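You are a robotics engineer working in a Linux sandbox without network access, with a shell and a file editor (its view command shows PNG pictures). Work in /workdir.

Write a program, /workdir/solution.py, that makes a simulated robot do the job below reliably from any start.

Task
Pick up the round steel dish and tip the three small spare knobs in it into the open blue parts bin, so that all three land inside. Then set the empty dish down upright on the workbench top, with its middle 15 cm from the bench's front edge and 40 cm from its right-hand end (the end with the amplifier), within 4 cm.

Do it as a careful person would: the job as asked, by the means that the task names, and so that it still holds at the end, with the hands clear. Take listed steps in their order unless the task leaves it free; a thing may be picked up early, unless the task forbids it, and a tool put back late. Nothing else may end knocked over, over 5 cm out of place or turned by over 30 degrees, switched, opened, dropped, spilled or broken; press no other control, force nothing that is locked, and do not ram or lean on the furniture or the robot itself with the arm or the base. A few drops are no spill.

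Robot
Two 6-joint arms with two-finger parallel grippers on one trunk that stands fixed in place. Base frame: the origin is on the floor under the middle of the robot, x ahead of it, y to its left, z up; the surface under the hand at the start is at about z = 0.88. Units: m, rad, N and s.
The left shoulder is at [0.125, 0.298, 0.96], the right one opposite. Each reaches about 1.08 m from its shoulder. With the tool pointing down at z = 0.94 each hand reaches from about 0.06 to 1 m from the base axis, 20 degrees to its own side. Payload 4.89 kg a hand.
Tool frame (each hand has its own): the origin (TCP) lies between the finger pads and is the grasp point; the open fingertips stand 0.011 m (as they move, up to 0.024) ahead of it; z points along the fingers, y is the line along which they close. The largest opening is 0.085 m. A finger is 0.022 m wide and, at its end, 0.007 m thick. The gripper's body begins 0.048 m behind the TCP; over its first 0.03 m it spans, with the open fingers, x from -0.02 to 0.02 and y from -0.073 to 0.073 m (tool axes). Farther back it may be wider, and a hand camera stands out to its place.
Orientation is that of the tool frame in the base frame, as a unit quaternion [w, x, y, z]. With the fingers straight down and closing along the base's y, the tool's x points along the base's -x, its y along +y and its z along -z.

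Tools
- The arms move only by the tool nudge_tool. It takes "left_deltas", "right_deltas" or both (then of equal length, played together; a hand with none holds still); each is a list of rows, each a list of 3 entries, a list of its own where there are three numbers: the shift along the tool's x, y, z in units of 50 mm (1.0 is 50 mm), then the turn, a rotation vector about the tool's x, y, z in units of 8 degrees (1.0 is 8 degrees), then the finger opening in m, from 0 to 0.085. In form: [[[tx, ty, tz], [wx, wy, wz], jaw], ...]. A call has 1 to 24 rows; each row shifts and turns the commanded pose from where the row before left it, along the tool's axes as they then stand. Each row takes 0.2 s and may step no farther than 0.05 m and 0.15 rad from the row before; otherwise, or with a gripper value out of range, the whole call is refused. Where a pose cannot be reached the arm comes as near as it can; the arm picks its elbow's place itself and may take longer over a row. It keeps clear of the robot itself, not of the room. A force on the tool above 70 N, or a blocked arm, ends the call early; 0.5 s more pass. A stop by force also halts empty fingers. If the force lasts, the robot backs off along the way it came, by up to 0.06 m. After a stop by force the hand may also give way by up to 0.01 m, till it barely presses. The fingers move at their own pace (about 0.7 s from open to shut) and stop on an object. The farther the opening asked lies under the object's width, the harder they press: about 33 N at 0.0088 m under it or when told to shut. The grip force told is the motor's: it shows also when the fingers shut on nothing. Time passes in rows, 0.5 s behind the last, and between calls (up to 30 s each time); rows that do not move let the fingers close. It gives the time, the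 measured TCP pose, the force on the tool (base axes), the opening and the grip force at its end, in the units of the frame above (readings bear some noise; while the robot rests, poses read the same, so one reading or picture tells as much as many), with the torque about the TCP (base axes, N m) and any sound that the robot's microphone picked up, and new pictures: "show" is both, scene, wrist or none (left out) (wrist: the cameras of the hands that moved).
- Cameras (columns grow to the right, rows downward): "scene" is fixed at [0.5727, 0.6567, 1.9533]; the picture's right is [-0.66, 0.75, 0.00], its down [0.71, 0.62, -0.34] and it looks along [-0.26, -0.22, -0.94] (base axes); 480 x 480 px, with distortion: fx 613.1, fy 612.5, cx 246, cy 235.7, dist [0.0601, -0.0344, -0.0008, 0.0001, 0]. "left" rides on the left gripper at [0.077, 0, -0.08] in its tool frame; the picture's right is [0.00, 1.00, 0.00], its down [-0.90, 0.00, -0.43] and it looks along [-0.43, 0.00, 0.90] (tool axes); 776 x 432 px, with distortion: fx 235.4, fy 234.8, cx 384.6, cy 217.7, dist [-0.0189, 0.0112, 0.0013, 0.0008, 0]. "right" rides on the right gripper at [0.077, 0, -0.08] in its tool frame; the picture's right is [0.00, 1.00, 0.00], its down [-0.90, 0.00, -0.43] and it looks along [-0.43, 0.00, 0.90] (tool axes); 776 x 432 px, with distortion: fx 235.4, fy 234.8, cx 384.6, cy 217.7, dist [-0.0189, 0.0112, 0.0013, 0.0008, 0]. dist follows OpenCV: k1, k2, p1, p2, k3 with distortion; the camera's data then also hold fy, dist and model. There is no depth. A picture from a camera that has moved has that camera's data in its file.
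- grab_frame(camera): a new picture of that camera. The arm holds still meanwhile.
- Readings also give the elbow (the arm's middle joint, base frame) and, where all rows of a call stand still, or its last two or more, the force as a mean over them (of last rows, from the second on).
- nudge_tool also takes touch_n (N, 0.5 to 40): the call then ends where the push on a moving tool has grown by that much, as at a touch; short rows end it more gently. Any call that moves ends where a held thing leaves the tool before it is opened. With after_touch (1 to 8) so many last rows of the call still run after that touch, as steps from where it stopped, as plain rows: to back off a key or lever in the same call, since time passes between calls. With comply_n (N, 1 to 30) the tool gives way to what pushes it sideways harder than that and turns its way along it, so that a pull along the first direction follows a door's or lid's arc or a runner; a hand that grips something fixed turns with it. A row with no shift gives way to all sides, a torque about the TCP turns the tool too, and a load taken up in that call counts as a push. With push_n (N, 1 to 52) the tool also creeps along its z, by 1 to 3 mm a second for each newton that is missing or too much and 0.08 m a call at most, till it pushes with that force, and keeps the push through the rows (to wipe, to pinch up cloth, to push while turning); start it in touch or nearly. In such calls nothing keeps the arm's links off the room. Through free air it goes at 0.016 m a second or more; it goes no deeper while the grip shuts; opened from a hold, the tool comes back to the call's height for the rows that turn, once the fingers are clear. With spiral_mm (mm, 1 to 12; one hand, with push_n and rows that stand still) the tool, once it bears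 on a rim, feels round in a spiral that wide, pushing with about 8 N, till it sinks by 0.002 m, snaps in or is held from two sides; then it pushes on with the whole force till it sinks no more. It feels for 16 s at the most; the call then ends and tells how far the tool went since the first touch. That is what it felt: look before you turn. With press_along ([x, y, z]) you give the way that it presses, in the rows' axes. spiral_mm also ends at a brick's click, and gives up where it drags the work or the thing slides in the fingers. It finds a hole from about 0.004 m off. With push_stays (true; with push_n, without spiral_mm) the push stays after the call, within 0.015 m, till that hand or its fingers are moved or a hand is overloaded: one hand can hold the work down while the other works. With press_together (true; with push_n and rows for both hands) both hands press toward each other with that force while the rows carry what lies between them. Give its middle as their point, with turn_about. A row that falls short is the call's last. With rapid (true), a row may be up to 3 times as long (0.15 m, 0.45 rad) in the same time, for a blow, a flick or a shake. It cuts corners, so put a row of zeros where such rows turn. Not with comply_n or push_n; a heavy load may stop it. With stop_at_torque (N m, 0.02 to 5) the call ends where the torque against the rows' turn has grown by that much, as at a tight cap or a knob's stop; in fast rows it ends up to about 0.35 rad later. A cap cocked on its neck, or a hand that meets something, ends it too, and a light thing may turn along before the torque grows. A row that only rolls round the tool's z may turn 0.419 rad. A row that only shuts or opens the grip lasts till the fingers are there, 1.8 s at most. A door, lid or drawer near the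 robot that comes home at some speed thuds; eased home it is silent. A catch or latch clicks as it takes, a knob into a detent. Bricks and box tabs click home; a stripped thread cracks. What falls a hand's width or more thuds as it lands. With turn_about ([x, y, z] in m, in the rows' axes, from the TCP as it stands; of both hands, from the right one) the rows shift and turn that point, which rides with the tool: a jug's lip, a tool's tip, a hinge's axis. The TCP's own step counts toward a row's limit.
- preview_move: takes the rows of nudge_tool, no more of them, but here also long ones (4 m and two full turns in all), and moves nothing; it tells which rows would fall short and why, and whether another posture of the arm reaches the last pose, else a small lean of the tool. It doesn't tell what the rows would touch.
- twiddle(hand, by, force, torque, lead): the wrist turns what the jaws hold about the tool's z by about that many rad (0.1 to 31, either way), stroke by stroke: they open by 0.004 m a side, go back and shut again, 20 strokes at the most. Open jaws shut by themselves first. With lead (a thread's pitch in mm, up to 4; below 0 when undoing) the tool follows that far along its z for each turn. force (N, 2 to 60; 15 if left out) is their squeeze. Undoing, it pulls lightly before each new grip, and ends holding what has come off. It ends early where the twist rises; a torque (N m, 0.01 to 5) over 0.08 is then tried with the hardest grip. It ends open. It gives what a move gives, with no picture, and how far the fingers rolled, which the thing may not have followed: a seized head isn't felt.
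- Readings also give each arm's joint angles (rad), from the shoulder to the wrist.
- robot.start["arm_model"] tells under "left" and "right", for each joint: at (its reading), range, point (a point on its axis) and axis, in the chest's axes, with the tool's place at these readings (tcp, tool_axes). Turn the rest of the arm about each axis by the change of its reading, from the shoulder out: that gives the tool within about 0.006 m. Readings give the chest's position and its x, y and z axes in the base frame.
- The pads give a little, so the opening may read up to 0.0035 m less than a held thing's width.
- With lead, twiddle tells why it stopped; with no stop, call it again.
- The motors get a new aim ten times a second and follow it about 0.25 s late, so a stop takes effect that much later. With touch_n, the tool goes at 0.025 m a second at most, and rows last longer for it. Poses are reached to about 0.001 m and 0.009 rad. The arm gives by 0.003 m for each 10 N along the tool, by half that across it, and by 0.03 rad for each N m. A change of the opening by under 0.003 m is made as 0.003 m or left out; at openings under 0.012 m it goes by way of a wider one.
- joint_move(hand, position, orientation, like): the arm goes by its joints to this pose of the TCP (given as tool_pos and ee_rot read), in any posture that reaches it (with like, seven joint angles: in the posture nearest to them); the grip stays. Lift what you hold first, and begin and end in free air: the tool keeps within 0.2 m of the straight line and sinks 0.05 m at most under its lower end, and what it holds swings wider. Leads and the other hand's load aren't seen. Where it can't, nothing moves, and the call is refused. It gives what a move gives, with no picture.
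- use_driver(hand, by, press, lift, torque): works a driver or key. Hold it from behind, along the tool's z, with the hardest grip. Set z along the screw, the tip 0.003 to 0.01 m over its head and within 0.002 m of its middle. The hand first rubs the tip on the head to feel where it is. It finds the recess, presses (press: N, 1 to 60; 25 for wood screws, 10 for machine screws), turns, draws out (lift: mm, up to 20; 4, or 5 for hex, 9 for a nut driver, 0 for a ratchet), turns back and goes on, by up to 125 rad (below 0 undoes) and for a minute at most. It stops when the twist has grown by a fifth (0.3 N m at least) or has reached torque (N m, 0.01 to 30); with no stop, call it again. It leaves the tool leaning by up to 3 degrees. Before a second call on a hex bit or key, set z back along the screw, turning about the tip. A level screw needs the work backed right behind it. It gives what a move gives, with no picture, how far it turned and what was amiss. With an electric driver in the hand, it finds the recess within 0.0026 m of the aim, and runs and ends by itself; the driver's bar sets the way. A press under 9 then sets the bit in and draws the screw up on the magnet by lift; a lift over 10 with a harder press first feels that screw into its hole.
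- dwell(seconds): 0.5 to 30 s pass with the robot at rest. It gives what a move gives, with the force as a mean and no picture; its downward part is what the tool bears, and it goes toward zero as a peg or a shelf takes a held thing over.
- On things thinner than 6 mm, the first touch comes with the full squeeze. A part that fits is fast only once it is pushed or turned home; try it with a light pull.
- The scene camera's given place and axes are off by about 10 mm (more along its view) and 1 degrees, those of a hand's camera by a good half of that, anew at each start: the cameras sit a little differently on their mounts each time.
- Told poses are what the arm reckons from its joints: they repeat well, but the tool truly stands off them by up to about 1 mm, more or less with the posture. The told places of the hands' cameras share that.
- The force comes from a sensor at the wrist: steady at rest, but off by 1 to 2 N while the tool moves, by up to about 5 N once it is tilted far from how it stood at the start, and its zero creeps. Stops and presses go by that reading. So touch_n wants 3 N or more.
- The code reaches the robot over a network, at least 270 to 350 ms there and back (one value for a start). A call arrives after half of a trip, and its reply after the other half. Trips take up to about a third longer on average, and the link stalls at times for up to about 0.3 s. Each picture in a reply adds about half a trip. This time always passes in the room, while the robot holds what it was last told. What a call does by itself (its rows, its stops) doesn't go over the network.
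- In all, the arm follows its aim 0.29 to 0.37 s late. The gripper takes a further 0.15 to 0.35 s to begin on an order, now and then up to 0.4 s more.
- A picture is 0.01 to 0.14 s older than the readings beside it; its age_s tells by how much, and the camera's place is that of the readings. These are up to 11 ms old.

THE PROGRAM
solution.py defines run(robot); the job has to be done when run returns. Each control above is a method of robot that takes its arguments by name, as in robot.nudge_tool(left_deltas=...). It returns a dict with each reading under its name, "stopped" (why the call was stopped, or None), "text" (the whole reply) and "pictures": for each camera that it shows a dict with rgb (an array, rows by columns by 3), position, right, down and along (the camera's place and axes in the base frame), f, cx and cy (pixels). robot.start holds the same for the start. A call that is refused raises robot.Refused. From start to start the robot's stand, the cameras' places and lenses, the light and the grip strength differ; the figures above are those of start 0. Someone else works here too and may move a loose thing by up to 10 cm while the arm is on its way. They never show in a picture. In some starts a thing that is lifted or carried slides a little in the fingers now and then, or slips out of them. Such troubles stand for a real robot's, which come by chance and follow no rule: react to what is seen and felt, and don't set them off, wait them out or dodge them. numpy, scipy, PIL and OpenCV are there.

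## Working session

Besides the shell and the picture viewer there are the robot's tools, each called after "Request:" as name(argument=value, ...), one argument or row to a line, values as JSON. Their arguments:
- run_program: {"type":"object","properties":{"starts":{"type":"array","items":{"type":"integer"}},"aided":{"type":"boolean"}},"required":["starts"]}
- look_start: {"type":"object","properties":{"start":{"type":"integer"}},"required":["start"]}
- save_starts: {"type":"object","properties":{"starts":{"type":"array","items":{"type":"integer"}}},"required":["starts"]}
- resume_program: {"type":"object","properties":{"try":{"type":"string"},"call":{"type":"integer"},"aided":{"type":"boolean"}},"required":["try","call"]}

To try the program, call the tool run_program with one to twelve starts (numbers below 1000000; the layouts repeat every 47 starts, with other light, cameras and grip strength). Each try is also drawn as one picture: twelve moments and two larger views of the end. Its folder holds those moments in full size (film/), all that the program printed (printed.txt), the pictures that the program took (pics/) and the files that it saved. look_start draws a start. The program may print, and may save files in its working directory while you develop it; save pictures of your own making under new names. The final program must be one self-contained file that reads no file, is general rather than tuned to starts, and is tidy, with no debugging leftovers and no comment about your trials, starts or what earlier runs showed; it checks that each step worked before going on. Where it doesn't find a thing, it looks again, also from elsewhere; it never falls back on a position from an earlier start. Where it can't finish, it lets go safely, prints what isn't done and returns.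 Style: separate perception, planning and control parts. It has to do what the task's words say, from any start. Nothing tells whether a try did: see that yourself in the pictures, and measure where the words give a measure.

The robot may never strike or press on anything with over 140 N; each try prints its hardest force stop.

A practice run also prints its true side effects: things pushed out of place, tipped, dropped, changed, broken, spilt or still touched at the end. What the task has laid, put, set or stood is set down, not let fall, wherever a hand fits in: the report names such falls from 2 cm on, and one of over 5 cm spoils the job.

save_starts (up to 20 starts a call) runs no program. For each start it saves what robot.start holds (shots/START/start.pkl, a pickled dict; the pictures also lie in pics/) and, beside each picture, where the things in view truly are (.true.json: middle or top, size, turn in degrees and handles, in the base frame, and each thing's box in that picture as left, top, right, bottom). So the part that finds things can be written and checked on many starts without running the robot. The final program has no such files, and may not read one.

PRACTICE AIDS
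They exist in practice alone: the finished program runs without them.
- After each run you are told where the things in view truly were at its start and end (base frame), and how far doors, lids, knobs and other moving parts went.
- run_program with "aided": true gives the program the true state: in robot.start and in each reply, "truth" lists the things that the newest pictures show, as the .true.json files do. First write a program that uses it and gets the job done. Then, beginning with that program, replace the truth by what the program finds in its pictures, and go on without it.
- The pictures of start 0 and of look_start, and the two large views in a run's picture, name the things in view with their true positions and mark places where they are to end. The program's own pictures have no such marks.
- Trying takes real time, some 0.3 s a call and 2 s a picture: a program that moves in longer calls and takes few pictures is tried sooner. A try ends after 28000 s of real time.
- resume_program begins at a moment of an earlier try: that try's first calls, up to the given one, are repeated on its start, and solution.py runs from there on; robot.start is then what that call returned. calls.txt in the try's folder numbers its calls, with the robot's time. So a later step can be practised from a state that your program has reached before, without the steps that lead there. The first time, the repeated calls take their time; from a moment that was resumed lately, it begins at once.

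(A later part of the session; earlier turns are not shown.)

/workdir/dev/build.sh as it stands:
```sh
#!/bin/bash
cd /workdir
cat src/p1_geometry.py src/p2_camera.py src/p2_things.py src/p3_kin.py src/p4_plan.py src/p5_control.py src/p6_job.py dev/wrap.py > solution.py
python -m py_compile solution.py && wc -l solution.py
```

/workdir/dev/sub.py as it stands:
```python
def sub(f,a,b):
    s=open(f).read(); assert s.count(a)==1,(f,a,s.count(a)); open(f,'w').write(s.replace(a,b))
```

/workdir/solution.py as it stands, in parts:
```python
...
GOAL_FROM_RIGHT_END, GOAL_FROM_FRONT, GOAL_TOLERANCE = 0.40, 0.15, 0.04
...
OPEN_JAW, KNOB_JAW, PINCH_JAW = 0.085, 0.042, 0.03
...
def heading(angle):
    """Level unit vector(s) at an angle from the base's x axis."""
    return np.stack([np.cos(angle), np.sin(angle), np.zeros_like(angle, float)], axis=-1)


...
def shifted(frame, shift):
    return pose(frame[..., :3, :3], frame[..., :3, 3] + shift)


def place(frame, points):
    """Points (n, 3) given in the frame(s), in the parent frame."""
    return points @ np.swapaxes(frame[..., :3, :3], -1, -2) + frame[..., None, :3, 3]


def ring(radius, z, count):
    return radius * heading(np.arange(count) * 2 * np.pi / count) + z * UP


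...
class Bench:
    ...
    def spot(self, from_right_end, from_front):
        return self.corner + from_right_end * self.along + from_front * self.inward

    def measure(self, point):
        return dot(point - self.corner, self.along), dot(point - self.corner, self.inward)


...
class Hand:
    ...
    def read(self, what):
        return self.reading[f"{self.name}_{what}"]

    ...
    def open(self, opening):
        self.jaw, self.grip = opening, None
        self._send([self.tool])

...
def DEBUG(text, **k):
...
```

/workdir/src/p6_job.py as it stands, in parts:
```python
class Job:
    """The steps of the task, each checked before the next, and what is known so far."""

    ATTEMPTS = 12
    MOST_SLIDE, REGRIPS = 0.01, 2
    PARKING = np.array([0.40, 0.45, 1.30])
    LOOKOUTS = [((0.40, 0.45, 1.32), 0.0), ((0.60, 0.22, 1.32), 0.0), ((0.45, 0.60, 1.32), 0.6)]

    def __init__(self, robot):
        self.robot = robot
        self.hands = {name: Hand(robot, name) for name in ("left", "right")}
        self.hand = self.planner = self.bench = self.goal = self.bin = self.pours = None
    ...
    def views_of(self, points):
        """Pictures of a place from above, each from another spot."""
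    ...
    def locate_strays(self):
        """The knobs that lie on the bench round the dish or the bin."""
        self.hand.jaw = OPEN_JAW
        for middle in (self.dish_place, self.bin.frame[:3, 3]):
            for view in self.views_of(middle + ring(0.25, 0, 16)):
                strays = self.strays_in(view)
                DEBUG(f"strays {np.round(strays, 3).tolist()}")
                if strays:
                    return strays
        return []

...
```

```bash
cd /workdir; python - <<'EOF'
exec(open('dev/sub.py').read())
J='src/p6_job.py'
sub(J,'ATTEMPTS = 12','ATTEMPTS = 16')
sub(J,'''        """The knobs that lie on the bench round the dish or the bin."""
        self.hand.jaw = OPEN_JAW
        for middle in (self.dish_place, self.bin.frame[:3, 3]):
            for view in self.views_of(middle + ring(0.25, 0, 16)):
''','''        """The knobs that lie on the bench: round the dish, round the bin, or toward the right-hand end."""
        self.hand.jaw = OPEN_JAW
        for middle in (self.dish_place, self.bin.frame[:3, 3], self.bench.spot(0.25, GOAL_FROM_FRONT)):
            for view in itertools.islice(self.views_of(middle + ring(0.25, 0, 16)), 2):
''')
EOF
cat > dev/moved.py <<'EOF'


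_pick = Job.pick_up
def _moved(self):
    if getattr(self, 'faked', False): return _pick(self)
    self.faked = True
    rng = np.random.default_rng(int(abs(self.robot.start['pictures']['scene']['position'][0]) * 1e6))
    mode = 'ABC'[rng.integers(3)]
    while True:
        sh = rng.uniform(0.06, 0.1) * heading(rng.uniform(0, 7))
        dish = self.dish_place + sh * (mode == 'A'); F = shifted(self.bin.frame, sh * (mode != 'A'))
        l = place(np.linalg.inv(F), dish[None])[0]
        if np.hypot(max(abs(l[0]) - 0.1175, 0), max(abs(l[1]) - 0.075, 0)) > 0.09 and self.bench.measure(dish)[1] > 0.08 and self.bench.measure(F[:3, 3])[1] > 0.08: break
    DEBUG(f"FAKE {mode} along {sh @ self.bench.along:.3f} inward {sh @ self.bench.inward:.3f}")
    def fake_bin():
        self.bin.frame = F; self.bin.contents = [c + sh for c in self.bin.contents]; self.pours = None
    if mode == 'A': self.dish = shifted(self.dish, sh); self.knobs = [k + sh for k in self.knobs]
    if mode == 'B': fake_bin()
    _pick(self)
    if mode == 'C': fake_bin()
Job.pick_up = _moved
EOF
dev/build.sh; cat dev/moved.py >> solution.py
```

```text
1425 solution.py
```

Request:
run_program(
  starts=[0,1,2,3,4,7,8,9,10,11],
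  aided=true,
)

```text
start 0: the program ran to its end; ended at 93 s after 53 calls; force stops 0; side effects: none; picture: runs/019_start0/film.png
truly, at the start (base frame, m): steel parts dish middle [0.44, 0.45, 0.901], turned -90.0 degrees; knob bin middle [0.45, 0.7, 0.942], turned 0.0 degrees; white spare knob middle [0.44, 0.475, 0.901], turned -90.0 degrees; black spare knob middle [0.46, 0.43, 0.901], turned -90.0 degrees; cream spare knob middle [0.42, 0.43, 0.901], turned -90.0 degrees; workbench top top [0.735, 0.56, 0.88], turned -90.0 degrees
truly, at the end (base frame, m): steel parts dish middle [0.437, 0.23, 0.901], turned -80.0 degrees; knob bin middle [0.45, 0.7, 0.942], turned 0.0 degrees; white spare knob middle [0.447, 0.728, 0.891], turned -15.0 degrees; black spare knob middle [0.506, 0.721, 0.895], turned -123.0 degrees; cream spare knob middle [0.413, 0.703, 0.891], turned 100.0 degrees; workbench top top [0.735, 0.56, 0.88], turned -90.0 degrees; brown spare knob middle [0.45, 0.67, 0.891], turned -90.0 degrees; gold spare knob middle [0.45, 0.752, 0.891], turned -90.0 degrees; blue plectrum middle [0.61, 0.809, 0.881], turned 10.0 degrees; red plectrum middle [0.614, 0.845, 0.881], turned -60.0 degrees; wire offcut middle [0.682, 0.79, 0.882], turned -50.0 degrees; green nine-volt battery middle [0.691, 0.578, 0.888], turned -75.0 degrees; desoldering wick middle [0.642, 0.914, 0.884], turned -20.0 degrees
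truly, parts that move: battery test key slides from 0 (shut) to 2 (open) mm: -0 at the start, -0 to -0 on the way, -0 at the end
Trouble: the dish slipped out of the fingers.
Done: the three knobs are in the bin and the empty dish stands at its place.

start 1: the program ran to its end; ended at 92 s after 42 calls; force stops 0; side effects: none; picture: runs/019_start1/film.png
truly, at the start (base frame, m): steel parts dish middle [0.771, 0.007, 0.901], turned -135.0 degrees; knob bin middle [0.955, 0.177, 0.942], turned -45.0 degrees; white spare knob middle [0.788, 0.025, 0.901], turned -135.0 degrees; black spare knob middle [0.771, -0.021, 0.901], turned -135.0 degrees; cream spare knob middle [0.742, 0.007, 0.901], turned -135.0 degrees; workbench top top [1.057, -0.124, 0.88], turned -135.0 degrees
truly, at the end (base frame, m): steel parts dish middle [0.616, -0.148, 0.901], turned -146.0 degrees; knob bin middle [0.955, 0.177, 0.942], turned -45.0 degrees; white spare knob middle [0.928, 0.229, 0.891], turned 148.0 degrees; black spare knob middle [0.88, 0.113, 0.895], turned -138.0 degrees; cream spare knob middle [0.881, 0.172, 0.891], turned 37.0 degrees; workbench top top [1.057, -0.124, 0.88], turned -135.0 degrees; gold spare knob middle [0.99, 0.212, 0.891], turned -135.0 degrees; brown spare knob middle [0.933, 0.156, 0.891], turned -135.0 degrees; blue plectrum middle [1.145, 0.141, 0.881], turned -35.0 degrees; red plectrum middle [1.173, 0.164, 0.881], turned -105.0 degrees; desoldering wick middle [1.241, 0.193, 0.884], turned -65.0 degrees; green nine-volt battery middle [1.039, -0.079, 0.888], turned -120.0 degrees; battery test key middle [1.15, -0.083, 0.909], slid to -0.0 (shut 0.0, open 0.002); red hookup wire middle [1.317,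 0.292, 0.908], turned -135.0 degrees; battery tester middle [1.188, -0.07, 0.893], turned -135.0 degrees
truly, parts that move: battery test key slides from 0 (shut) to 2 (open) mm: -0 at the start, -0 to -0 on the way, -0 at the end; top bench drawer slides from 0 (shut) to 360 (open) mm: 0 at the start, 0 to 0 on the way, 0 at the end; second bench drawer slides from 0 (shut) to 360 (open) mm: 0 at the start, 0 to 0 on the way, 0 at the end; tuner switch turns from -14 (shut) to 14 (open) degrees: -14 at the start, -14 to -14 on the way, -14 at the end
Done: the three knobs are in the bin and the empty dish stands at its place.

start 2: the program ran to its end; ended at 87 s after 42 calls; force stops 0; side effects: none; picture: runs/019_start2/film.png
truly, at the start (base frame, m): steel parts dish middle [0.735, 0.043, 0.901], turned -135.0 degrees; knob bin middle [0.919, 0.212, 0.942], turned -45.0 degrees; white spare knob middle [0.753, 0.06, 0.901], turned -135.0 degrees; black spare knob middle [0.735, 0.014, 0.901], turned -135.0 degrees; cream spare knob middle [0.707, 0.043, 0.901], turned -135.0 degrees; workbench top top [1.022, -0.088, 0.88], turned -135.0 degrees
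truly, at the end (base frame, m): steel parts dish middle [0.572, -0.119, 0.901], turned -123.0 degrees; knob bin middle [0.919, 0.212, 0.942], turned -45.0 degrees; white spare knob middle [0.854, 0.149, 0.895], turned 133.0 degrees; black spare knob middle [0.883, 0.24, 0.891], turned -176.0 degrees; cream spare knob middle [0.861, 0.128, 0.895], turned -128.0 degrees; workbench top top [1.022, -0.088, 0.88], turned -135.0 degrees; gold spare knob middle [0.955, 0.248, 0.891], turned -135.0 degrees; brown spare knob middle [0.899, 0.191, 0.891], turned -134.0 degrees; blue plectrum middle [1.109, 0.177, 0.881], turned -35.0 degrees; red plectrum middle [1.138, 0.199, 0.881], turned -105.0 degrees; desoldering wick middle [1.206, 0.228, 0.884], turned -65.0 degrees; green nine-volt battery middle [1.003, -0.044, 0.888], turned -120.0 degrees; red hookup wire middle [1.282, 0.328, 0.908], turned -135.0 degrees
truly, parts that move: battery test key slides from 0 (shut) to 2 (open) mm: -0 at the start, -0 to -0 on the way, -0 at the end; second bench drawer slides from 0 (shut) to 360 (open) mm: 0 at the start, 0 to 0 on the way, 0 at the end; tuner switch turns from -14 (shut) to 14 (open) degrees: -14 at the start, -14 to -14 on the way, -14 at the end
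Done: the three knobs are in the bin and the empty dish stands at its place.

start 3: the program ran to its end; ended at 74 s after 38 calls; force stops 0; side effects: none; picture: runs/019_start3/film.png
truly, at the start (base frame, m): steel parts dish middle [0.44, 0.5, 0.901], turned -90.0 degrees; knob bin middle [0.45, 0.75, 0.942], turned 0.0 degrees; white spare knob middle [0.44, 0.525, 0.901], turned -90.0 degrees; black spare knob middle [0.46, 0.48, 0.901], turned -90.0 degrees; cream spare knob middle [0.42, 0.48, 0.901], turned -90.0 degrees; workbench top top [0.735, 0.61, 0.88], turned -90.0 degrees
truly, at the end (base frame, m): steel parts dish middle [0.438, 0.273, 0.901], turned -37.0 degrees; knob bin middle [0.45, 0.75, 0.942], turned 0.0 degrees; white spare knob middle [0.465, 0.711, 0.895], turned -121.0 degrees; black spare knob middle [0.507, 0.844, 0.895], turned -74.0 degrees; cream spare knob middle [0.467, 0.673, 0.891], turned -61.0 degrees; workbench top top [0.735, 0.61, 0.88], turned -90.0 degrees; brown spare knob middle [0.446, 0.721, 0.891], turned -89.0 degrees; gold spare knob middle [0.45, 0.8, 0.891], turned -90.0 degrees; blue plectrum middle [0.61, 0.859, 0.881], turned 10.0 degrees; red plectrum middle [0.614, 0.895, 0.881], turned -60.0 degrees; wire offcut middle [0.682, 0.84, 0.882], turned -50.0 degrees; green nine-volt battery middle [0.691, 0.628, 0.888], turned -75.0 degrees; desoldering wick middle [0.642, 0.964, 0.884], turned -20.0 degrees
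truly, parts that move: battery test key slides from 0 (shut) to 2 (open) mm: -0 at the start, -0 to -0 on the way, -0 at the end
Done: the three knobs are in the bin and the empty dish stands at its place.

start 4: the program ran to its end; ended at 124 s after 62 calls; force stops 0; side effects: none; picture: runs/019_start4/film.png
truly, at the start (base frame, m): steel parts dish middle [0.7, 0.007, 0.901], turned -135.0 degrees; knob bin middle [0.884, 0.177, 0.942], turned -45.0 degrees; white spare knob middle [0.718, 0.025, 0.901], turned -135.0 degrees; black spare knob middle [0.7, -0.021, 0.901], turned -135.0 degrees; cream spare knob middle [0.672, 0.007, 0.901], turned -135.0 degrees; workbench top top [0.986, -0.124, 0.88], turned -135.0 degrees
truly, at the end (base frame, m): steel parts dish middle [0.545, -0.152, 0.901], turned -127.0 degrees; knob bin middle [0.884, 0.177, 0.942], turned -45.0 degrees; white spare knob middle [0.916, 0.264, 0.895], turned -142.0 degrees; black spare knob middle [0.806, 0.176, 0.891], turned -135.0 degrees; cream spare knob middle [0.899, 0.206, 0.895], turned -168.0 degrees; workbench top top [0.986, -0.124, 0.88], turned -135.0 degrees; gold spare knob middle [0.921, 0.213, 0.891], turned -135.0 degrees; brown spare knob middle [0.863, 0.156, 0.891], turned -135.0 degrees; blue plectrum middle [1.074, 0.141, 0.881], turned -35.0 degrees; red plectrum middle [1.102, 0.164, 0.881], turned -105.0 degrees; wire offcut middle [1.112, 0.077, 0.882], turned -95.0 degrees; desoldering wick middle [1.171, 0.193, 0.884], turned -65.0 degrees; green nine-volt battery middle [0.968, -0.079, 0.888], turned -120.0 degrees; battery test key middle [1.08, -0.083, 0.909], slid to -0.0 (shut 0.0, open 0.002); guitar lead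 plug middle [1.217, 0.135, 0.887], turned -44.0 degrees; red hookup wire middle [1.246, 0.292, 0.908], turned -135.0 degrees
truly, parts that move: battery test key slides from 0 (shut) to 2 (open) mm: -0 at the start, -0 to -0 on the way, -0 at the end; second bench drawer slides from 0 (shut) to 360 (open) mm: 0 at the start, 0 to 0 on the way, 0 at the end
Trouble: the dish has slid 17 mm in the fingers.
Done: the three knobs are in the bin and the empty dish stands at its place.

start 7: the program ran to its end; ended at 77 s after 37 calls; force stops 0; side effects: none; picture: runs/019_start7/film.png
truly, at the start (base frame, m): steel parts dish middle [0.735, 0.042, 0.901], turned -135.0 degrees; knob bin middle [0.919, 0.212, 0.942], turned -45.0 degrees; white spare knob middle [0.753, 0.06, 0.901], turned -135.0 degrees; black spare knob middle [0.735, 0.014, 0.901], turned -135.0 degrees; cream spare knob middle [0.707, 0.042, 0.901], turned -135.0 degrees; workbench top top [1.022, -0.088, 0.88], turned -135.0 degrees
truly, at the end (base frame, m): steel parts dish middle [0.577, -0.119, 0.901], turned -125.0 degrees; knob bin middle [0.919, 0.212, 0.942], turned -45.0 degrees; white spare knob middle [0.885, 0.245, 0.891], turned 132.0 degrees; black spare knob middle [0.863, 0.132, 0.895], turned 173.0 degrees; cream spare knob middle [0.893, 0.21, 0.895], turned 70.0 degrees; workbench top top [1.022, -0.088, 0.88], turned -135.0 degrees; gold spare knob middle [0.955, 0.247, 0.891], turned -135.0 degrees; brown spare knob middle [0.898, 0.187, 0.891], turned -135.0 degrees; blue plectrum middle [1.109, 0.176, 0.881], turned -35.0 degrees; red plectrum middle [1.138, 0.199, 0.881], turned -105.0 degrees; wire offcut middle [1.147,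 0.112, 0.882], turned -95.0 degrees; desoldering wick middle [1.206, 0.228, 0.884], turned -65.0 degrees; green nine-volt battery middle [1.003, -0.044, 0.888], turned -120.0 degrees; red hookup wire middle [1.282, 0.327, 0.908], turned -135.0 degrees; battery tester middle [1.153, -0.035, 0.893], turned -135.0 degrees
truly, parts that move: battery test key slides from 0 (shut) to 2 (open) mm: -0 at the start, -0 to -0 on the way, -0 at the end; second bench drawer slides from 0 (shut) to 360 (open) mm: 0 at the start, 0 to 0 on the way, 0 at the end
Done: the three knobs are in the bin and the empty dish stands at its place.

start 8: the program ran to its end; ended at 78 s after 39 calls; force stops 0; side effects: none; picture: runs/019_start8/film.png
truly, at the start (base frame, m): steel parts dish middle [0.44, 0.5, 0.901], turned -90.0 degrees; knob bin middle [0.45, 0.75, 0.942], turned 0.0 degrees; white spare knob middle [0.44, 0.525, 0.901], turned -90.0 degrees; black spare knob middle [0.46, 0.48, 0.901], turned -90.0 degrees; cream spare knob middle [0.42, 0.48, 0.901], turned -90.0 degrees; workbench top top [0.735, 0.61, 0.88], turned -90.0 degrees
truly, at the end (base frame, m): steel parts dish middle [0.435, 0.278, 0.901], turned -70.0 degrees; knob bin middle [0.45, 0.75, 0.942], turned 0.0 degrees; white spare knob middle [0.396, 0.772, 0.891], turned 137.0 degrees; black spare knob middle [0.428, 0.723, 0.895], turned -134.0 degrees; cream spare knob middle [0.429, 0.683, 0.891], turned -171.0 degrees; workbench top top [0.735, 0.61, 0.88], turned -90.0 degrees; brown spare knob middle [0.454, 0.72, 0.891], turned -89.0 degrees; gold spare knob middle [0.45, 0.8, 0.891], turned -90.0 degrees; blue plectrum middle [0.61, 0.859, 0.881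], turned 10.0 degrees; red plectrum middle [0.614, 0.895, 0.881], turned -60.0 degrees; wire offcut middle [0.682, 0.84, 0.882], turned -50.0 degrees; green nine-volt battery middle [0.69, 0.629, 0.888], turned -75.0 degrees; desoldering wick middle [0.641, 0.964, 0.884], turned -20.0 degrees
truly, parts that move: battery test key slides from 0 (shut) to 2 (open) mm: -0 at the start, -0 to -0 on the way, -0 at the end; tuner switch turns from -14 (shut) to 14 (open) degrees: -14 at the start, -14 to -14 on the way, -14 at the end
Done: the three knobs are in the bin and the empty dish stands at its place.

start 9: the program ran to its end; ended at 89 s after 41 calls; force stops 0; side effects: none; picture: runs/019_start9/film.png
truly, at the start (base frame, m): steel parts dish middle [0.7, 0.007, 0.901], turned -135.0 degrees; knob bin middle [0.884, 0.177, 0.942], turned -45.0 degrees; white spare knob middle [0.718, 0.025, 0.901], turned -135.0 degrees; black spare knob middle [0.7, -0.021, 0.901], turned -135.0 degrees; cream spare knob middle [0.672, 0.007, 0.901], turned -135.0 degrees; workbench top top [0.986, -0.124, 0.88], turned -135.0 degrees
truly, at the end (base frame, m): steel parts dish middle [0.543, -0.151, 0.901], turned -143.0 degrees; knob bin middle [0.894, 0.176, 0.942], turned -40.0 degrees; white spare knob middle [0.872, 0.168, 0.895], turned -53.0 degrees; black spare knob middle [0.946, 0.202, 0.895], turned -120.0 degrees; cream spare knob middle [0.818, 0.171, 0.895], turned -58.0 degrees; gold spare knob middle [0.927, 0.214, 0.891], turned -130.0 degrees; brown spare knob middle [0.883, 0.148, 0.891], turned -132.0 degrees; blue plectrum middle [1.074, 0.141, 0.881], turned -35.0 degrees; red plectrum middle [1.102, 0.164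, 0.881], turned -105.0 degrees; wire offcut middle [1.112, 0.077, 0.882], turned -95.0 degrees; desoldering wick middle [1.171, 0.193, 0.884], turned -65.0 degrees; green nine-volt battery middle [0.968, -0.079, 0.888], turned -120.0 degrees
truly, parts that move: second bench drawer slides from 0 (shut) to 360 (open) mm: 0 at the start, 0 to 0 on the way, 0 at the end; battery test key slides from 0 (shut) to 2 (open) mm: -0 at the start, -0 to -0 on the way, -0 at the end
Done: the three knobs are in the bin and the empty dish stands at its place.

start 10: the program ran to its end; ended at 77 s after 39 calls; force stops 0; side effects: none; picture: runs/019_start10/film.png
truly, at the start (base frame, m): steel parts dish middle [0.44, 0.45, 0.901], turned -90.0 degrees; knob bin middle [0.45, 0.7, 0.942], turned 0.0 degrees; white spare knob middle [0.44, 0.475, 0.901], turned -90.0 degrees; black spare knob middle [0.46, 0.43, 0.901], turned -90.0 degrees; cream spare knob middle [0.42, 0.43, 0.901], turned -90.0 degrees; workbench top top [0.735, 0.56, 0.88], turned -90.0 degrees
truly, at the end (base frame, m): steel parts dish middle [0.434, 0.231, 0.901], turned -100.0 degrees; knob bin middle [0.45, 0.7, 0.942], turned 0.0 degrees; white spare knob middle [0.471, 0.658, 0.895], turned -55.0 degrees; black spare knob middle [0.454, 0.634, 0.891], turned 159.0 degrees; cream spare knob middle [0.46, 0.604, 0.891], turned 133.0 degrees; workbench top top [0.735, 0.56, 0.88], turned -90.0 degrees; brown spare knob middle [0.45, 0.67, 0.891], turned -90.0 degrees; gold spare knob middle [0.45, 0.75, 0.891], turned -90.0 degrees; blue plectrum middle [0.61, 0.809, 0.881], turned 10.0 degrees; red plectrum middle [0.614, 0.845, 0.881], turned -60.0 degrees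; wire offcut middle [0.682, 0.79, 0.882], turned -50.0 degrees; green nine-volt battery middle [0.691, 0.578, 0.888], turned -75.0 degrees; battery test key middle [0.772, 0.655, 0.909], slid to -0.0 (shut 0.0, open 0.002); desoldering wick middle [0.642, 0.914, 0.884], turned -20.0 degrees; battery tester middle [0.79, 0.69, 0.893], turned -90.0 degrees; guitar lead plug middle [0.715, 0.906, 0.887], turned 1.0 degrees
truly, parts that move: battery test key slides from 0 (shut) to 2 (open) mm: -0 at the start, -0 to -0 on the way, -0 at the end
Done: the three knobs are in the bin and the empty dish stands at its place.

start 11: the program ran to its end; ended at 88 s after 41 calls; force stops 0; side effects: none; picture: runs/019_start11/film.png
truly, at the start (base frame, m): steel parts dish middle [0.771, 0.007, 0.901], turned -135.0 degrees; knob bin middle [0.955, 0.177, 0.942], turned -45.0 degrees; white spare knob middle [0.788, 0.025, 0.901], turned -135.0 degrees; black spare knob middle [0.771, -0.021, 0.901], turned -135.0 degrees; cream spare knob middle [0.742, 0.007, 0.901], turned -135.0 degrees; workbench top top [1.057, -0.124, 0.88], turned -135.0 degrees
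truly, at the end (base frame, m): steel parts dish middle [0.612, -0.153, 0.901], turned -137.0 degrees; knob bin middle [0.955, 0.177, 0.942], turned -45.0 degrees; white spare knob middle [0.936, 0.219, 0.891], turned 139.0 degrees; black spare knob middle [0.867, 0.129, 0.895], turned 151.0 degrees; cream spare knob middle [0.874, 0.168, 0.891], turned 120.0 degrees; workbench top top [1.057, -0.124, 0.88], turned -135.0 degrees; gold spare knob middle [0.99, 0.212, 0.891], turned -135.0 degrees; brown spare knob middle [0.933, 0.156, 0.891], turned -135.0 degrees; blue plectrum middle [1.145, 0.141, 0.881], turned -35.0 degrees; red plectrum middle [1.173, 0.163, 0.881], turned -105.0 degrees; wire offcut middle [1.182, 0.077, 0.882], turned -95.0 degrees; desoldering wick middle [1.241, 0.193, 0.884], turned -65.0 degrees; green nine-volt battery middle [1.039, -0.079, 0.888], turned -120.0 degrees; guitar lead plug middle [1.288, 0.135, 0.887], turned -44.0 degrees; red hookup wire middle [1.317, 0.292, 0.908], turned -135.0 degrees; battery test key middle [1.15, -0.083, 0.909], slid to -0.0 (shut 0.0, open 0.002)
truly, parts that move: battery test key slides from 0 (shut) to 2 (open) mm: -0 at the start, -0 to -0 on the way, -0 at the end; second bench drawer slides from 0 (shut) to 360 (open) mm: 0 at the start, 0 to 0 on the way, 0 at the end
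Done: the three knobs are in the bin and the empty dish stands at its place.
```

```bash
cd /workdir; for s in 0 1 2 3 4 7 8 9 10 11; do echo "$s: $(grep -E 'FAKE|check_bin|TRUE' runs/019_start$s/log.txt | cut -c1-90 | sed 's/check_bin overlap//' | tr '\n' '|')"; done; cut -c1-140 runs/019_start9/log.txt
```

```text
0: t13 FAKE A along -0.071 inward -0.049|t38  0.95 sight 0.11 shift 0.002|
1: t10 FAKE B along -0.008 inward 0.089|t21  0.96 sight 0.93 shift 0.088|t40  0.96 sight 0.87 shift 0.026|t56  0.90 sight 0.24 shift 0.003|
2: t9 FAKE B along 0.034 inward -0.062|t19  0.97 sight 0.68 shift 0.070|t37  0.97 sight 0.81 shift 0.029|t52  0.97 sight 0.28 shift 0.000|
3: t9 FAKE B along 0.058 inward -0.073|t31  0.99 sight 0.18 shift 0.091|t41  0.93 sight 0.26 shift 0.000|
4: t10 FAKE C along 0.080 inward -0.027|t19  0.96 sight 0.97 shift 0.011|t36  0.97 sight 0.28 shift 0.099|t72  0.97 sight 0.94 shift 0.005|t88  0.96 sight 0.29 shift 0.004|
7: t9 FAKE A along -0.051 inward 0.075|t20  0.93 sight 0.24 shift 0.012|t23  0.97 sight 0.82 shift 0.016|t40  0.96 sight 0.28 shift 0.000|
8: t12 FAKE B along 0.076 inward 0.015|t34  0.96 sight 0.28 shift 0.076|t45  0.87 sight 0.07 shift 0.004|
9: t10 FAKE C along 0.055 inward 0.072|t18  0.97 sight 1.00 shift 0.002|t33 TRUE bin moved [0.884, 0.177, 0.942] -45.0 -> [0.894, 0.176, 0.942] -40.0|t33  0.93 sight 0.28 shift 0.276|t52  0.95 sight 0.32 shift 0.002|
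10: t9 FAKE B along 0.034 inward -0.049|t31  0.98 sight 0.18 shift 0.060|t42  0.92 sight 0.26 shift 0.002|
11: t10 FAKE C along 0.019 inward 0.057|t20  0.97 sight 0.81 shift 0.002|t35  0.97 sight 0.34 shift 0.064|t51  0.88 sight 0.18 shift 0.007|
t10 bin 0.96 lead 278 err [-1. -1.] 0 [[49.0, 0.0], [-29.0, 2.0]]
t10 FAKE C along 0.055 inward 0.072
t18 dish 0.78 knobs 3 lean 0 err [-2. -1.]
t18 check_bin overlap 0.97 sight 1.00 shift 0.002
t27 held slip [1. 0. 1.] [-0.  0. -5.] true [ 1.  0. -0.] o 2.9 F 30
t33 TRUE bin moved [0.884, 0.177, 0.942] -45.0 -> [0.894, 0.176, 0.942] -40.0
t33 stage slip [ 1. -0.  1.] [ 0.  0. -4.] true [0. 0. 0.] o 2.9 F 31 lip [-30.  20.  40.] psi 90 phi -150
t33 check_bin overlap 0.93 sight 0.28 shift 0.276
t42 bin 0.94 lead 398 err [-3. -2.] -0 [[51.0, 1.0], [-28.0, 1.0]]
t52 stage slip [ 2. -1.  1.] [ 0.  0. -5.] true [ 1. -0.  0.] o 2.9 F 30 lip [-20.  20.  40.] psi 90 phi -150
t52 check_bin overlap 0.95 sight 0.32 shift 0.002
t64 poured, knobs 0 slip [ 1. -0.  1.] [ 0.  0. -4.] true [1. 0. 0.] o 2.9 F 30 wh [-20, 12, 15] 99 -53.0 bl [53, -23, 15] 99 -120.0 cr [-53
t71 hover slip [2. 0. 1.] [-0.  0. -7.] true [1. 0. 1.] o 2.9 F 31
t76 stopped stopped in row 9 (left hand): the force on the tool changed by as much as was asked; the c  at [ 0.498 -0.207  0.921] open 0.002
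t76 down -0.0031 slip [2. 0. 2.] [-0.  0. -6.] true [ 2.  1. -0.] o 2.9 F 30
t80 dish 0.67 knobs 0 lean 0 err [-3. -1.]
t88 count 5 of 5 wh [-20, 12, 15] 99 -53.0 bl [53, -23, 15] 99 -120.0 cr [-53, 55, 15] 99 -58.0 br [-29, -10, 11] 0 -132.0 go [50, -1, 11] 0
```

```bash
cd /workdir; ls; ls dev src; cat dev/build.sh; wc -l src/*.py
```

```text
__pycache__
dev
pics
runs
shots
solution.py
src
src_v1
src_v2
src_v3
start0
dev:
a.png
aided_main.py
b.png
base.py
build.sh
cal1.py
cam.py
data.py
exp3.py
exp4.py
lg.sh
load.py
m_left.png
m_right.png
m_scene.png
m_scene2.png
mont.py
moved.py
pk.py
show.py
spill.py
sub.py
summ.py
t1.py
t2.py
t3.py
t5.py
t6.py
t7.py
t8.py
t9.py
tc.py
tp.py
wrap.py
z.png

src:
p1_geometry.py
p2_camera.py
p2_things.py
p3_kin.py
p4_plan.py
p5_control.py
p6_job.py
#!/bin/bash
cd /workdir
cat src/p1_geometry.py src/p2_camera.py src/p2_things.py src/p3_kin.py src/p4_plan.py src/p5_control.py src/p6_job.py dev/wrap.py > solution.py
python -m py_compile solution.py && wc -l solution.py
  109 src/p1_geometry.py
  102 src/p2_camera.py
  278 src/p2_things.py
   63 src/p3_kin.py
  305 src/p4_plan.py
  119 src/p5_control.py
  399 src/p6_job.py
 1375 total
```

```bash
cd /workdir; cat src/p1_geometry.py src/p2_camera.py
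```

```text
import contextlib
import itertools

import cv2
import numpy as np
from scipy import ndimage
from scipy.spatial.transform import Rotation

GOAL_FROM_RIGHT_END, GOAL_FROM_FRONT, GOAL_TOLERANCE = 0.40, 0.15, 0.04

# Sizes of the things, in metres.
BENCH_Z, BENCH_THICKNESS = 0.88, 0.035
DISH_RADIUS, DISH_HEIGHT = 0.074, 0.042
DISH_FLOOR_RADIUS, DISH_DEPTH = 0.0615, 0.028
DISH_FLARE = np.radians(20)
BIN_LENGTH, BIN_WIDTH, BIN_HEIGHT, BIN_LOW_END = 0.235, 0.15, 0.125, 0.07
KNOB_RADIUS, KNOB_HEIGHT, KNOB_COUNT = 0.0125, 0.014, 3
RIM_Z = BENCH_Z + DISH_HEIGHT

PINCH_RADIUS, PINCH_DEPTH = 0.0725, 0.002
CARRY_Z = BENCH_Z + BIN_HEIGHT + DISH_HEIGHT + 0.02
TRAVEL_Z = BENCH_Z + 0.24
STANDOFF, HOVER = 0.09, 0.03
OPEN_JAW, KNOB_JAW, PINCH_JAW = 0.085, 0.042, 0.03
FINGERTIP, FINGER_WIDTH = 0.025, 0.022
CAMERA_ON_TOOL = np.array([0.077, 0.0, -0.08])

UP = np.array([0.0, 0.0, 1.0])


def unit(v):
    return v / np.maximum(np.linalg.norm(v, axis=-1, keepdims=True), 1e-9)


def dot(a, b):
    return np.sum(a * b, axis=-1)


def heading(angle):
    """Level unit vector(s) at an angle from the base's x axis."""
    return np.stack([np.cos(angle), np.sin(angle), np.zeros_like(angle, float)], axis=-1)


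def wrap(angle):
    return (angle + np.pi) % (2 * np.pi) - np.pi


def turn(rotvec):
    rotvec = np.asarray(rotvec, float)
    return Rotation.from_rotvec(rotvec.reshape(-1, 3)).as_matrix().reshape(rotvec.shape + (3,))


def rotvec_of(rotation):
    return Rotation.from_matrix(rotation).as_rotvec()


def distance(a, b):
    return np.linalg.norm(a[:3, 3] - b[:3, 3])


def angle_between(a, b):
    return np.linalg.norm(rotvec_of(a[:3, :3].T @ b[:3, :3]))


def pose(rotation, position):
    """4x4 pose(s) from rotation matrices and positions."""
    shape = np.broadcast_shapes(np.shape(rotation)[:-2], np.shape(position)[:-1])
    result = np.zeros(shape + (4, 4))
    result[..., :3, :3], result[..., :3, 3], result[..., 3, 3] = rotation, position, 1
    return result


def shifted(frame, shift):
    return pose(frame[..., :3, :3], frame[..., :3, 3] + shift)


def place(frame, points):
    """Points (n, 3) given in the frame(s), in the parent frame."""
    return points @ np.swapaxes(frame[..., :3, :3], -1, -2) + frame[..., None, :3, 3]


def ring(radius, z, count):
    return radius * heading(np.arange(count) * 2 * np.pi / count) + z * UP


DISH_SKIN = np.vstack([ring(DISH_RADIUS, 0, 36), ring(0.069, -0.015, 32), ring(0.064, -0.031, 28),
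                       ring(0.045, -DISH_HEIGHT, 20), ring(0.02, -DISH_HEIGHT, 8)])


def part_way(start, end, share):
    """The pose(s) at a share of the straight way from start to end."""
    spin = rotvec_of(start[:3, :3].T @ end[:3, :3])
    return pose(start[:3, :3] @ turn(np.multiply.outer(share, spin)),
                start[:3, 3] + np.multiply.outer(share, end[:3, 3] - start[:3, 3]))


def between(start, end, step=0.04, angle=0.12, eased=False):
    """Poses along the straight way from start (left out) to end."""
    length = max(distance(start, end) / step, angle_between(start, end) / angle)
    count = max(1, int(np.ceil(length * (1.5 if eased else 1.0))))
    share = np.arange(1, count + 1) / count
    return part_way(start, end, share * share * (3 - 2 * share) if eased else share)


def through(start, waypoints, grip=None, **steps):
    """Tool poses from start through all the waypoints; with a grip, it is the held dish that goes straight."""
    grip = np.eye(4) if grip is None else grip
    stops = np.array([start, *waypoints]) @ np.linalg.inv(grip)
    return np.concatenate([between(a, b, **steps) for a, b in zip(stops, stops[1:])]) @ grip


class View:
    """One picture, with the means to look up points of the room in it."""

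    def __init__(self, picture, mount_error=(0, 0, 0)):
        self.axes = np.array([picture["right"], picture["down"], picture["along"]], float)
        self.position = np.array(picture["position"], float) + np.dot(mount_error, self.axes)
        self.focal = np.array([picture["f"], picture.get("fy", picture["f"])])
        self.middle = np.array([picture["cx"], picture["cy"]])
        self.distortion = picture.get("dist", np.zeros(5))
        self.colour = cv2.GaussianBlur(np.log(picture["rgb"][..., :3].astype(np.float32) + 8), (0, 0), 0.7)
        self.light = self.colour.mean(axis=-1)
        self.warmth = self.colour[..., 0] - self.colour[..., 2]
        self.clear = np.pad(np.ones(np.subtract(self.light.shape, 4), np.float32), 2)

    def project(self, points):
        local = (points - self.position) @ self.axes.T
        x, y = np.moveaxis(local[..., :2] / np.maximum(local[..., 2:], 1e-4), -1, 0)
        k1, k2, p1, p2, k3 = self.distortion
        r2 = np.minimum(x * x + y * y, 1.3 * np.sum((self.middle / self.focal) ** 2))
        gain = 1 + r2 * (k1 + r2 * (k2 + r2 * k3)) + 2 * np.clip(p1 * y + p2 * x, -0.01, 0.01)
        pixels = np.stack([x * gain + p2 * r2, y * gain + p1 * r2], axis=-1) * self.focal + self.middle
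        return np.clip(pixels, -5000, 5000)

    def sample(self, points, *images):
        """Each image's values at the points; zero outside the picture."""
        pixels = self.project(points).astype(np.float32).reshape(-1, 2)
        table = np.resize(pixels, (len(pixels) // 256 + 1, 256, 2))
        return [cv2.remap(image, table, None, cv2.INTER_LINEAR).reshape((-1,) + image.shape[2:])[:len(pixels)]
                .reshape(points.shape[:-1] + image.shape[2:]) for image in images]

    def edges(self, blur):
        """Edges as doubled directions, of about unit length where sharp, spread by blur pixels."""
        dx, dy = (cv2.Sobel(self.colour, cv2.CV_32F, *order, scale=1 / 8) for order in ((1, 0), (0, 1)))
        doubled = np.dstack([(dx * dx - dy * dy).mean(axis=-1), 2 * (dx * dy).mean(axis=-1)])
        strength = (dx * dx + dy * dy).mean(axis=-1) + 0.04 ** 2
        return cv2.GaussianBlur(doubled * (self.clear / strength)[..., None], (0, 0), blur)

    def along_edges(self, edges, loops):
        """How well each point of closed loops (..., n, 3) runs along an edge, and whether it is in sight."""
        pixels = self.project(loops)
        tx, ty = np.moveaxis(unit(np.roll(pixels, -1, axis=-2) - np.roll(pixels, 1, axis=-2)), -1, 0)
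        doubled, clear = self.sample(loops, edges, self.clear)
        return doubled[..., 0] * (ty * ty - tx * tx) - doubled[..., 1] * 2 * tx * ty, clear

    def hide(self, points):
        """Marks the outline of a convex body as no part of the room."""
        cv2.fillConvexPoly(self.clear, cv2.convexHull(np.round(self.project(points)).astype(np.int32)), 0)

    def hide_gripper(self, tool, opening):
        pad, tip = opening / 2, 0.026 - 0.013 * (opening / 0.085) ** 2
        parts = [(0.013, [(pad - 0.002, tip), (pad + 0.012, tip), (pad - 0.002, tip - 0.042),
                          (pad + 0.012, tip - 0.042)]),
                 (0.02, [(pad + 0.002, tip - 0.043), (pad + 0.013, tip - 0.043), (0.025, -0.07), (0.0, -0.07)]),
                 (0.012, [(pad, tip - 0.039), (pad + 0.031, tip - 0.043), (0.076, -0.075), (0.02, -0.075)]),
                 (0.02, [(0.0, -0.047), (0.03, -0.047), (0.0, -0.07), (0.03, -0.07)])]
        for half_width, outline in parts:
            for side in (1, -1):
                self.hide(place(tool, np.array([[x, side * y, z] for y, z in outline
                                                for x in (half_width, -half_width)])))


def peak(score, start, steps, shrink=4):
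    """Climbs from start to a top of a score that takes rows of parameters: (parameters, score)."""
    pattern = np.array(list(itertools.product((0, -1, 1), repeat=len(start)))) * steps
    best = np.array(start, float)
    for _ in range(shrink):
        for _ in range(12):
            scores = score(best + pattern)
            best = best + pattern[scores.argmax()]
            if scores.argmax() == 0:
                break
        pattern = pattern / 2
    return best, scores.max()


def lattice(*axes):
    return np.stack(np.meshgrid(*axes, indexing="ij"), axis=-1)


def span(half, step):
    return np.arange(-round(half / step), round(half / step) + 1) * step


def find_mount_error(view, tool, opening):
    """How far a hand camera stands off its told place (own axes), from the open finger pads; or None."""
    # Edges of a pad in mm from its face: start, end, way to the lighter side, number of probes.
    edges = [((11, 1.5, -24), (11, 1.5, 7), (0, 1, 0), 8), ((11, 6.7, -22), (11, 6.7, -4), (0, -1, 0), 5),
             ((-11, 0, -12), (-11, 0, 6), (-2, 0, 0), 5), ((-7, 0, 11), (7, 0, 11), (0, 0, 1.5), 6),
             ((7, 3, -26.5), (7, 5, -26.5), (1, 0, 0), 2), ((8, 0, -26.5), (-8, 0, -26.5), (0, 0, 1), 4)]
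    probes = np.array([np.vstack([np.linspace(a, b, count) + side * np.array(way) for a, b, way, count in edges])
                       for side in (1, -1)]) / 1000 + [0, opening / 2, 0]
    probes = place(tool, np.concatenate([probes, probes * [1, -1, 1]], axis=1))

    def score(errors):
        light, = view.sample(probes - (errors @ view.axes)[:, None, None], view.light)
        return np.tanh(2 * (light[:, 0] - light[:, 1])).mean(axis=-1)

    errors = lattice(span(0.015, 0.001), span(0.018, 0.0015), span(0.034, 0.002)).reshape(-1, 3)
    error, quality = peak(score, errors[score(errors).argmax()], 0.001)
    return error if quality > 0.56 else None
```

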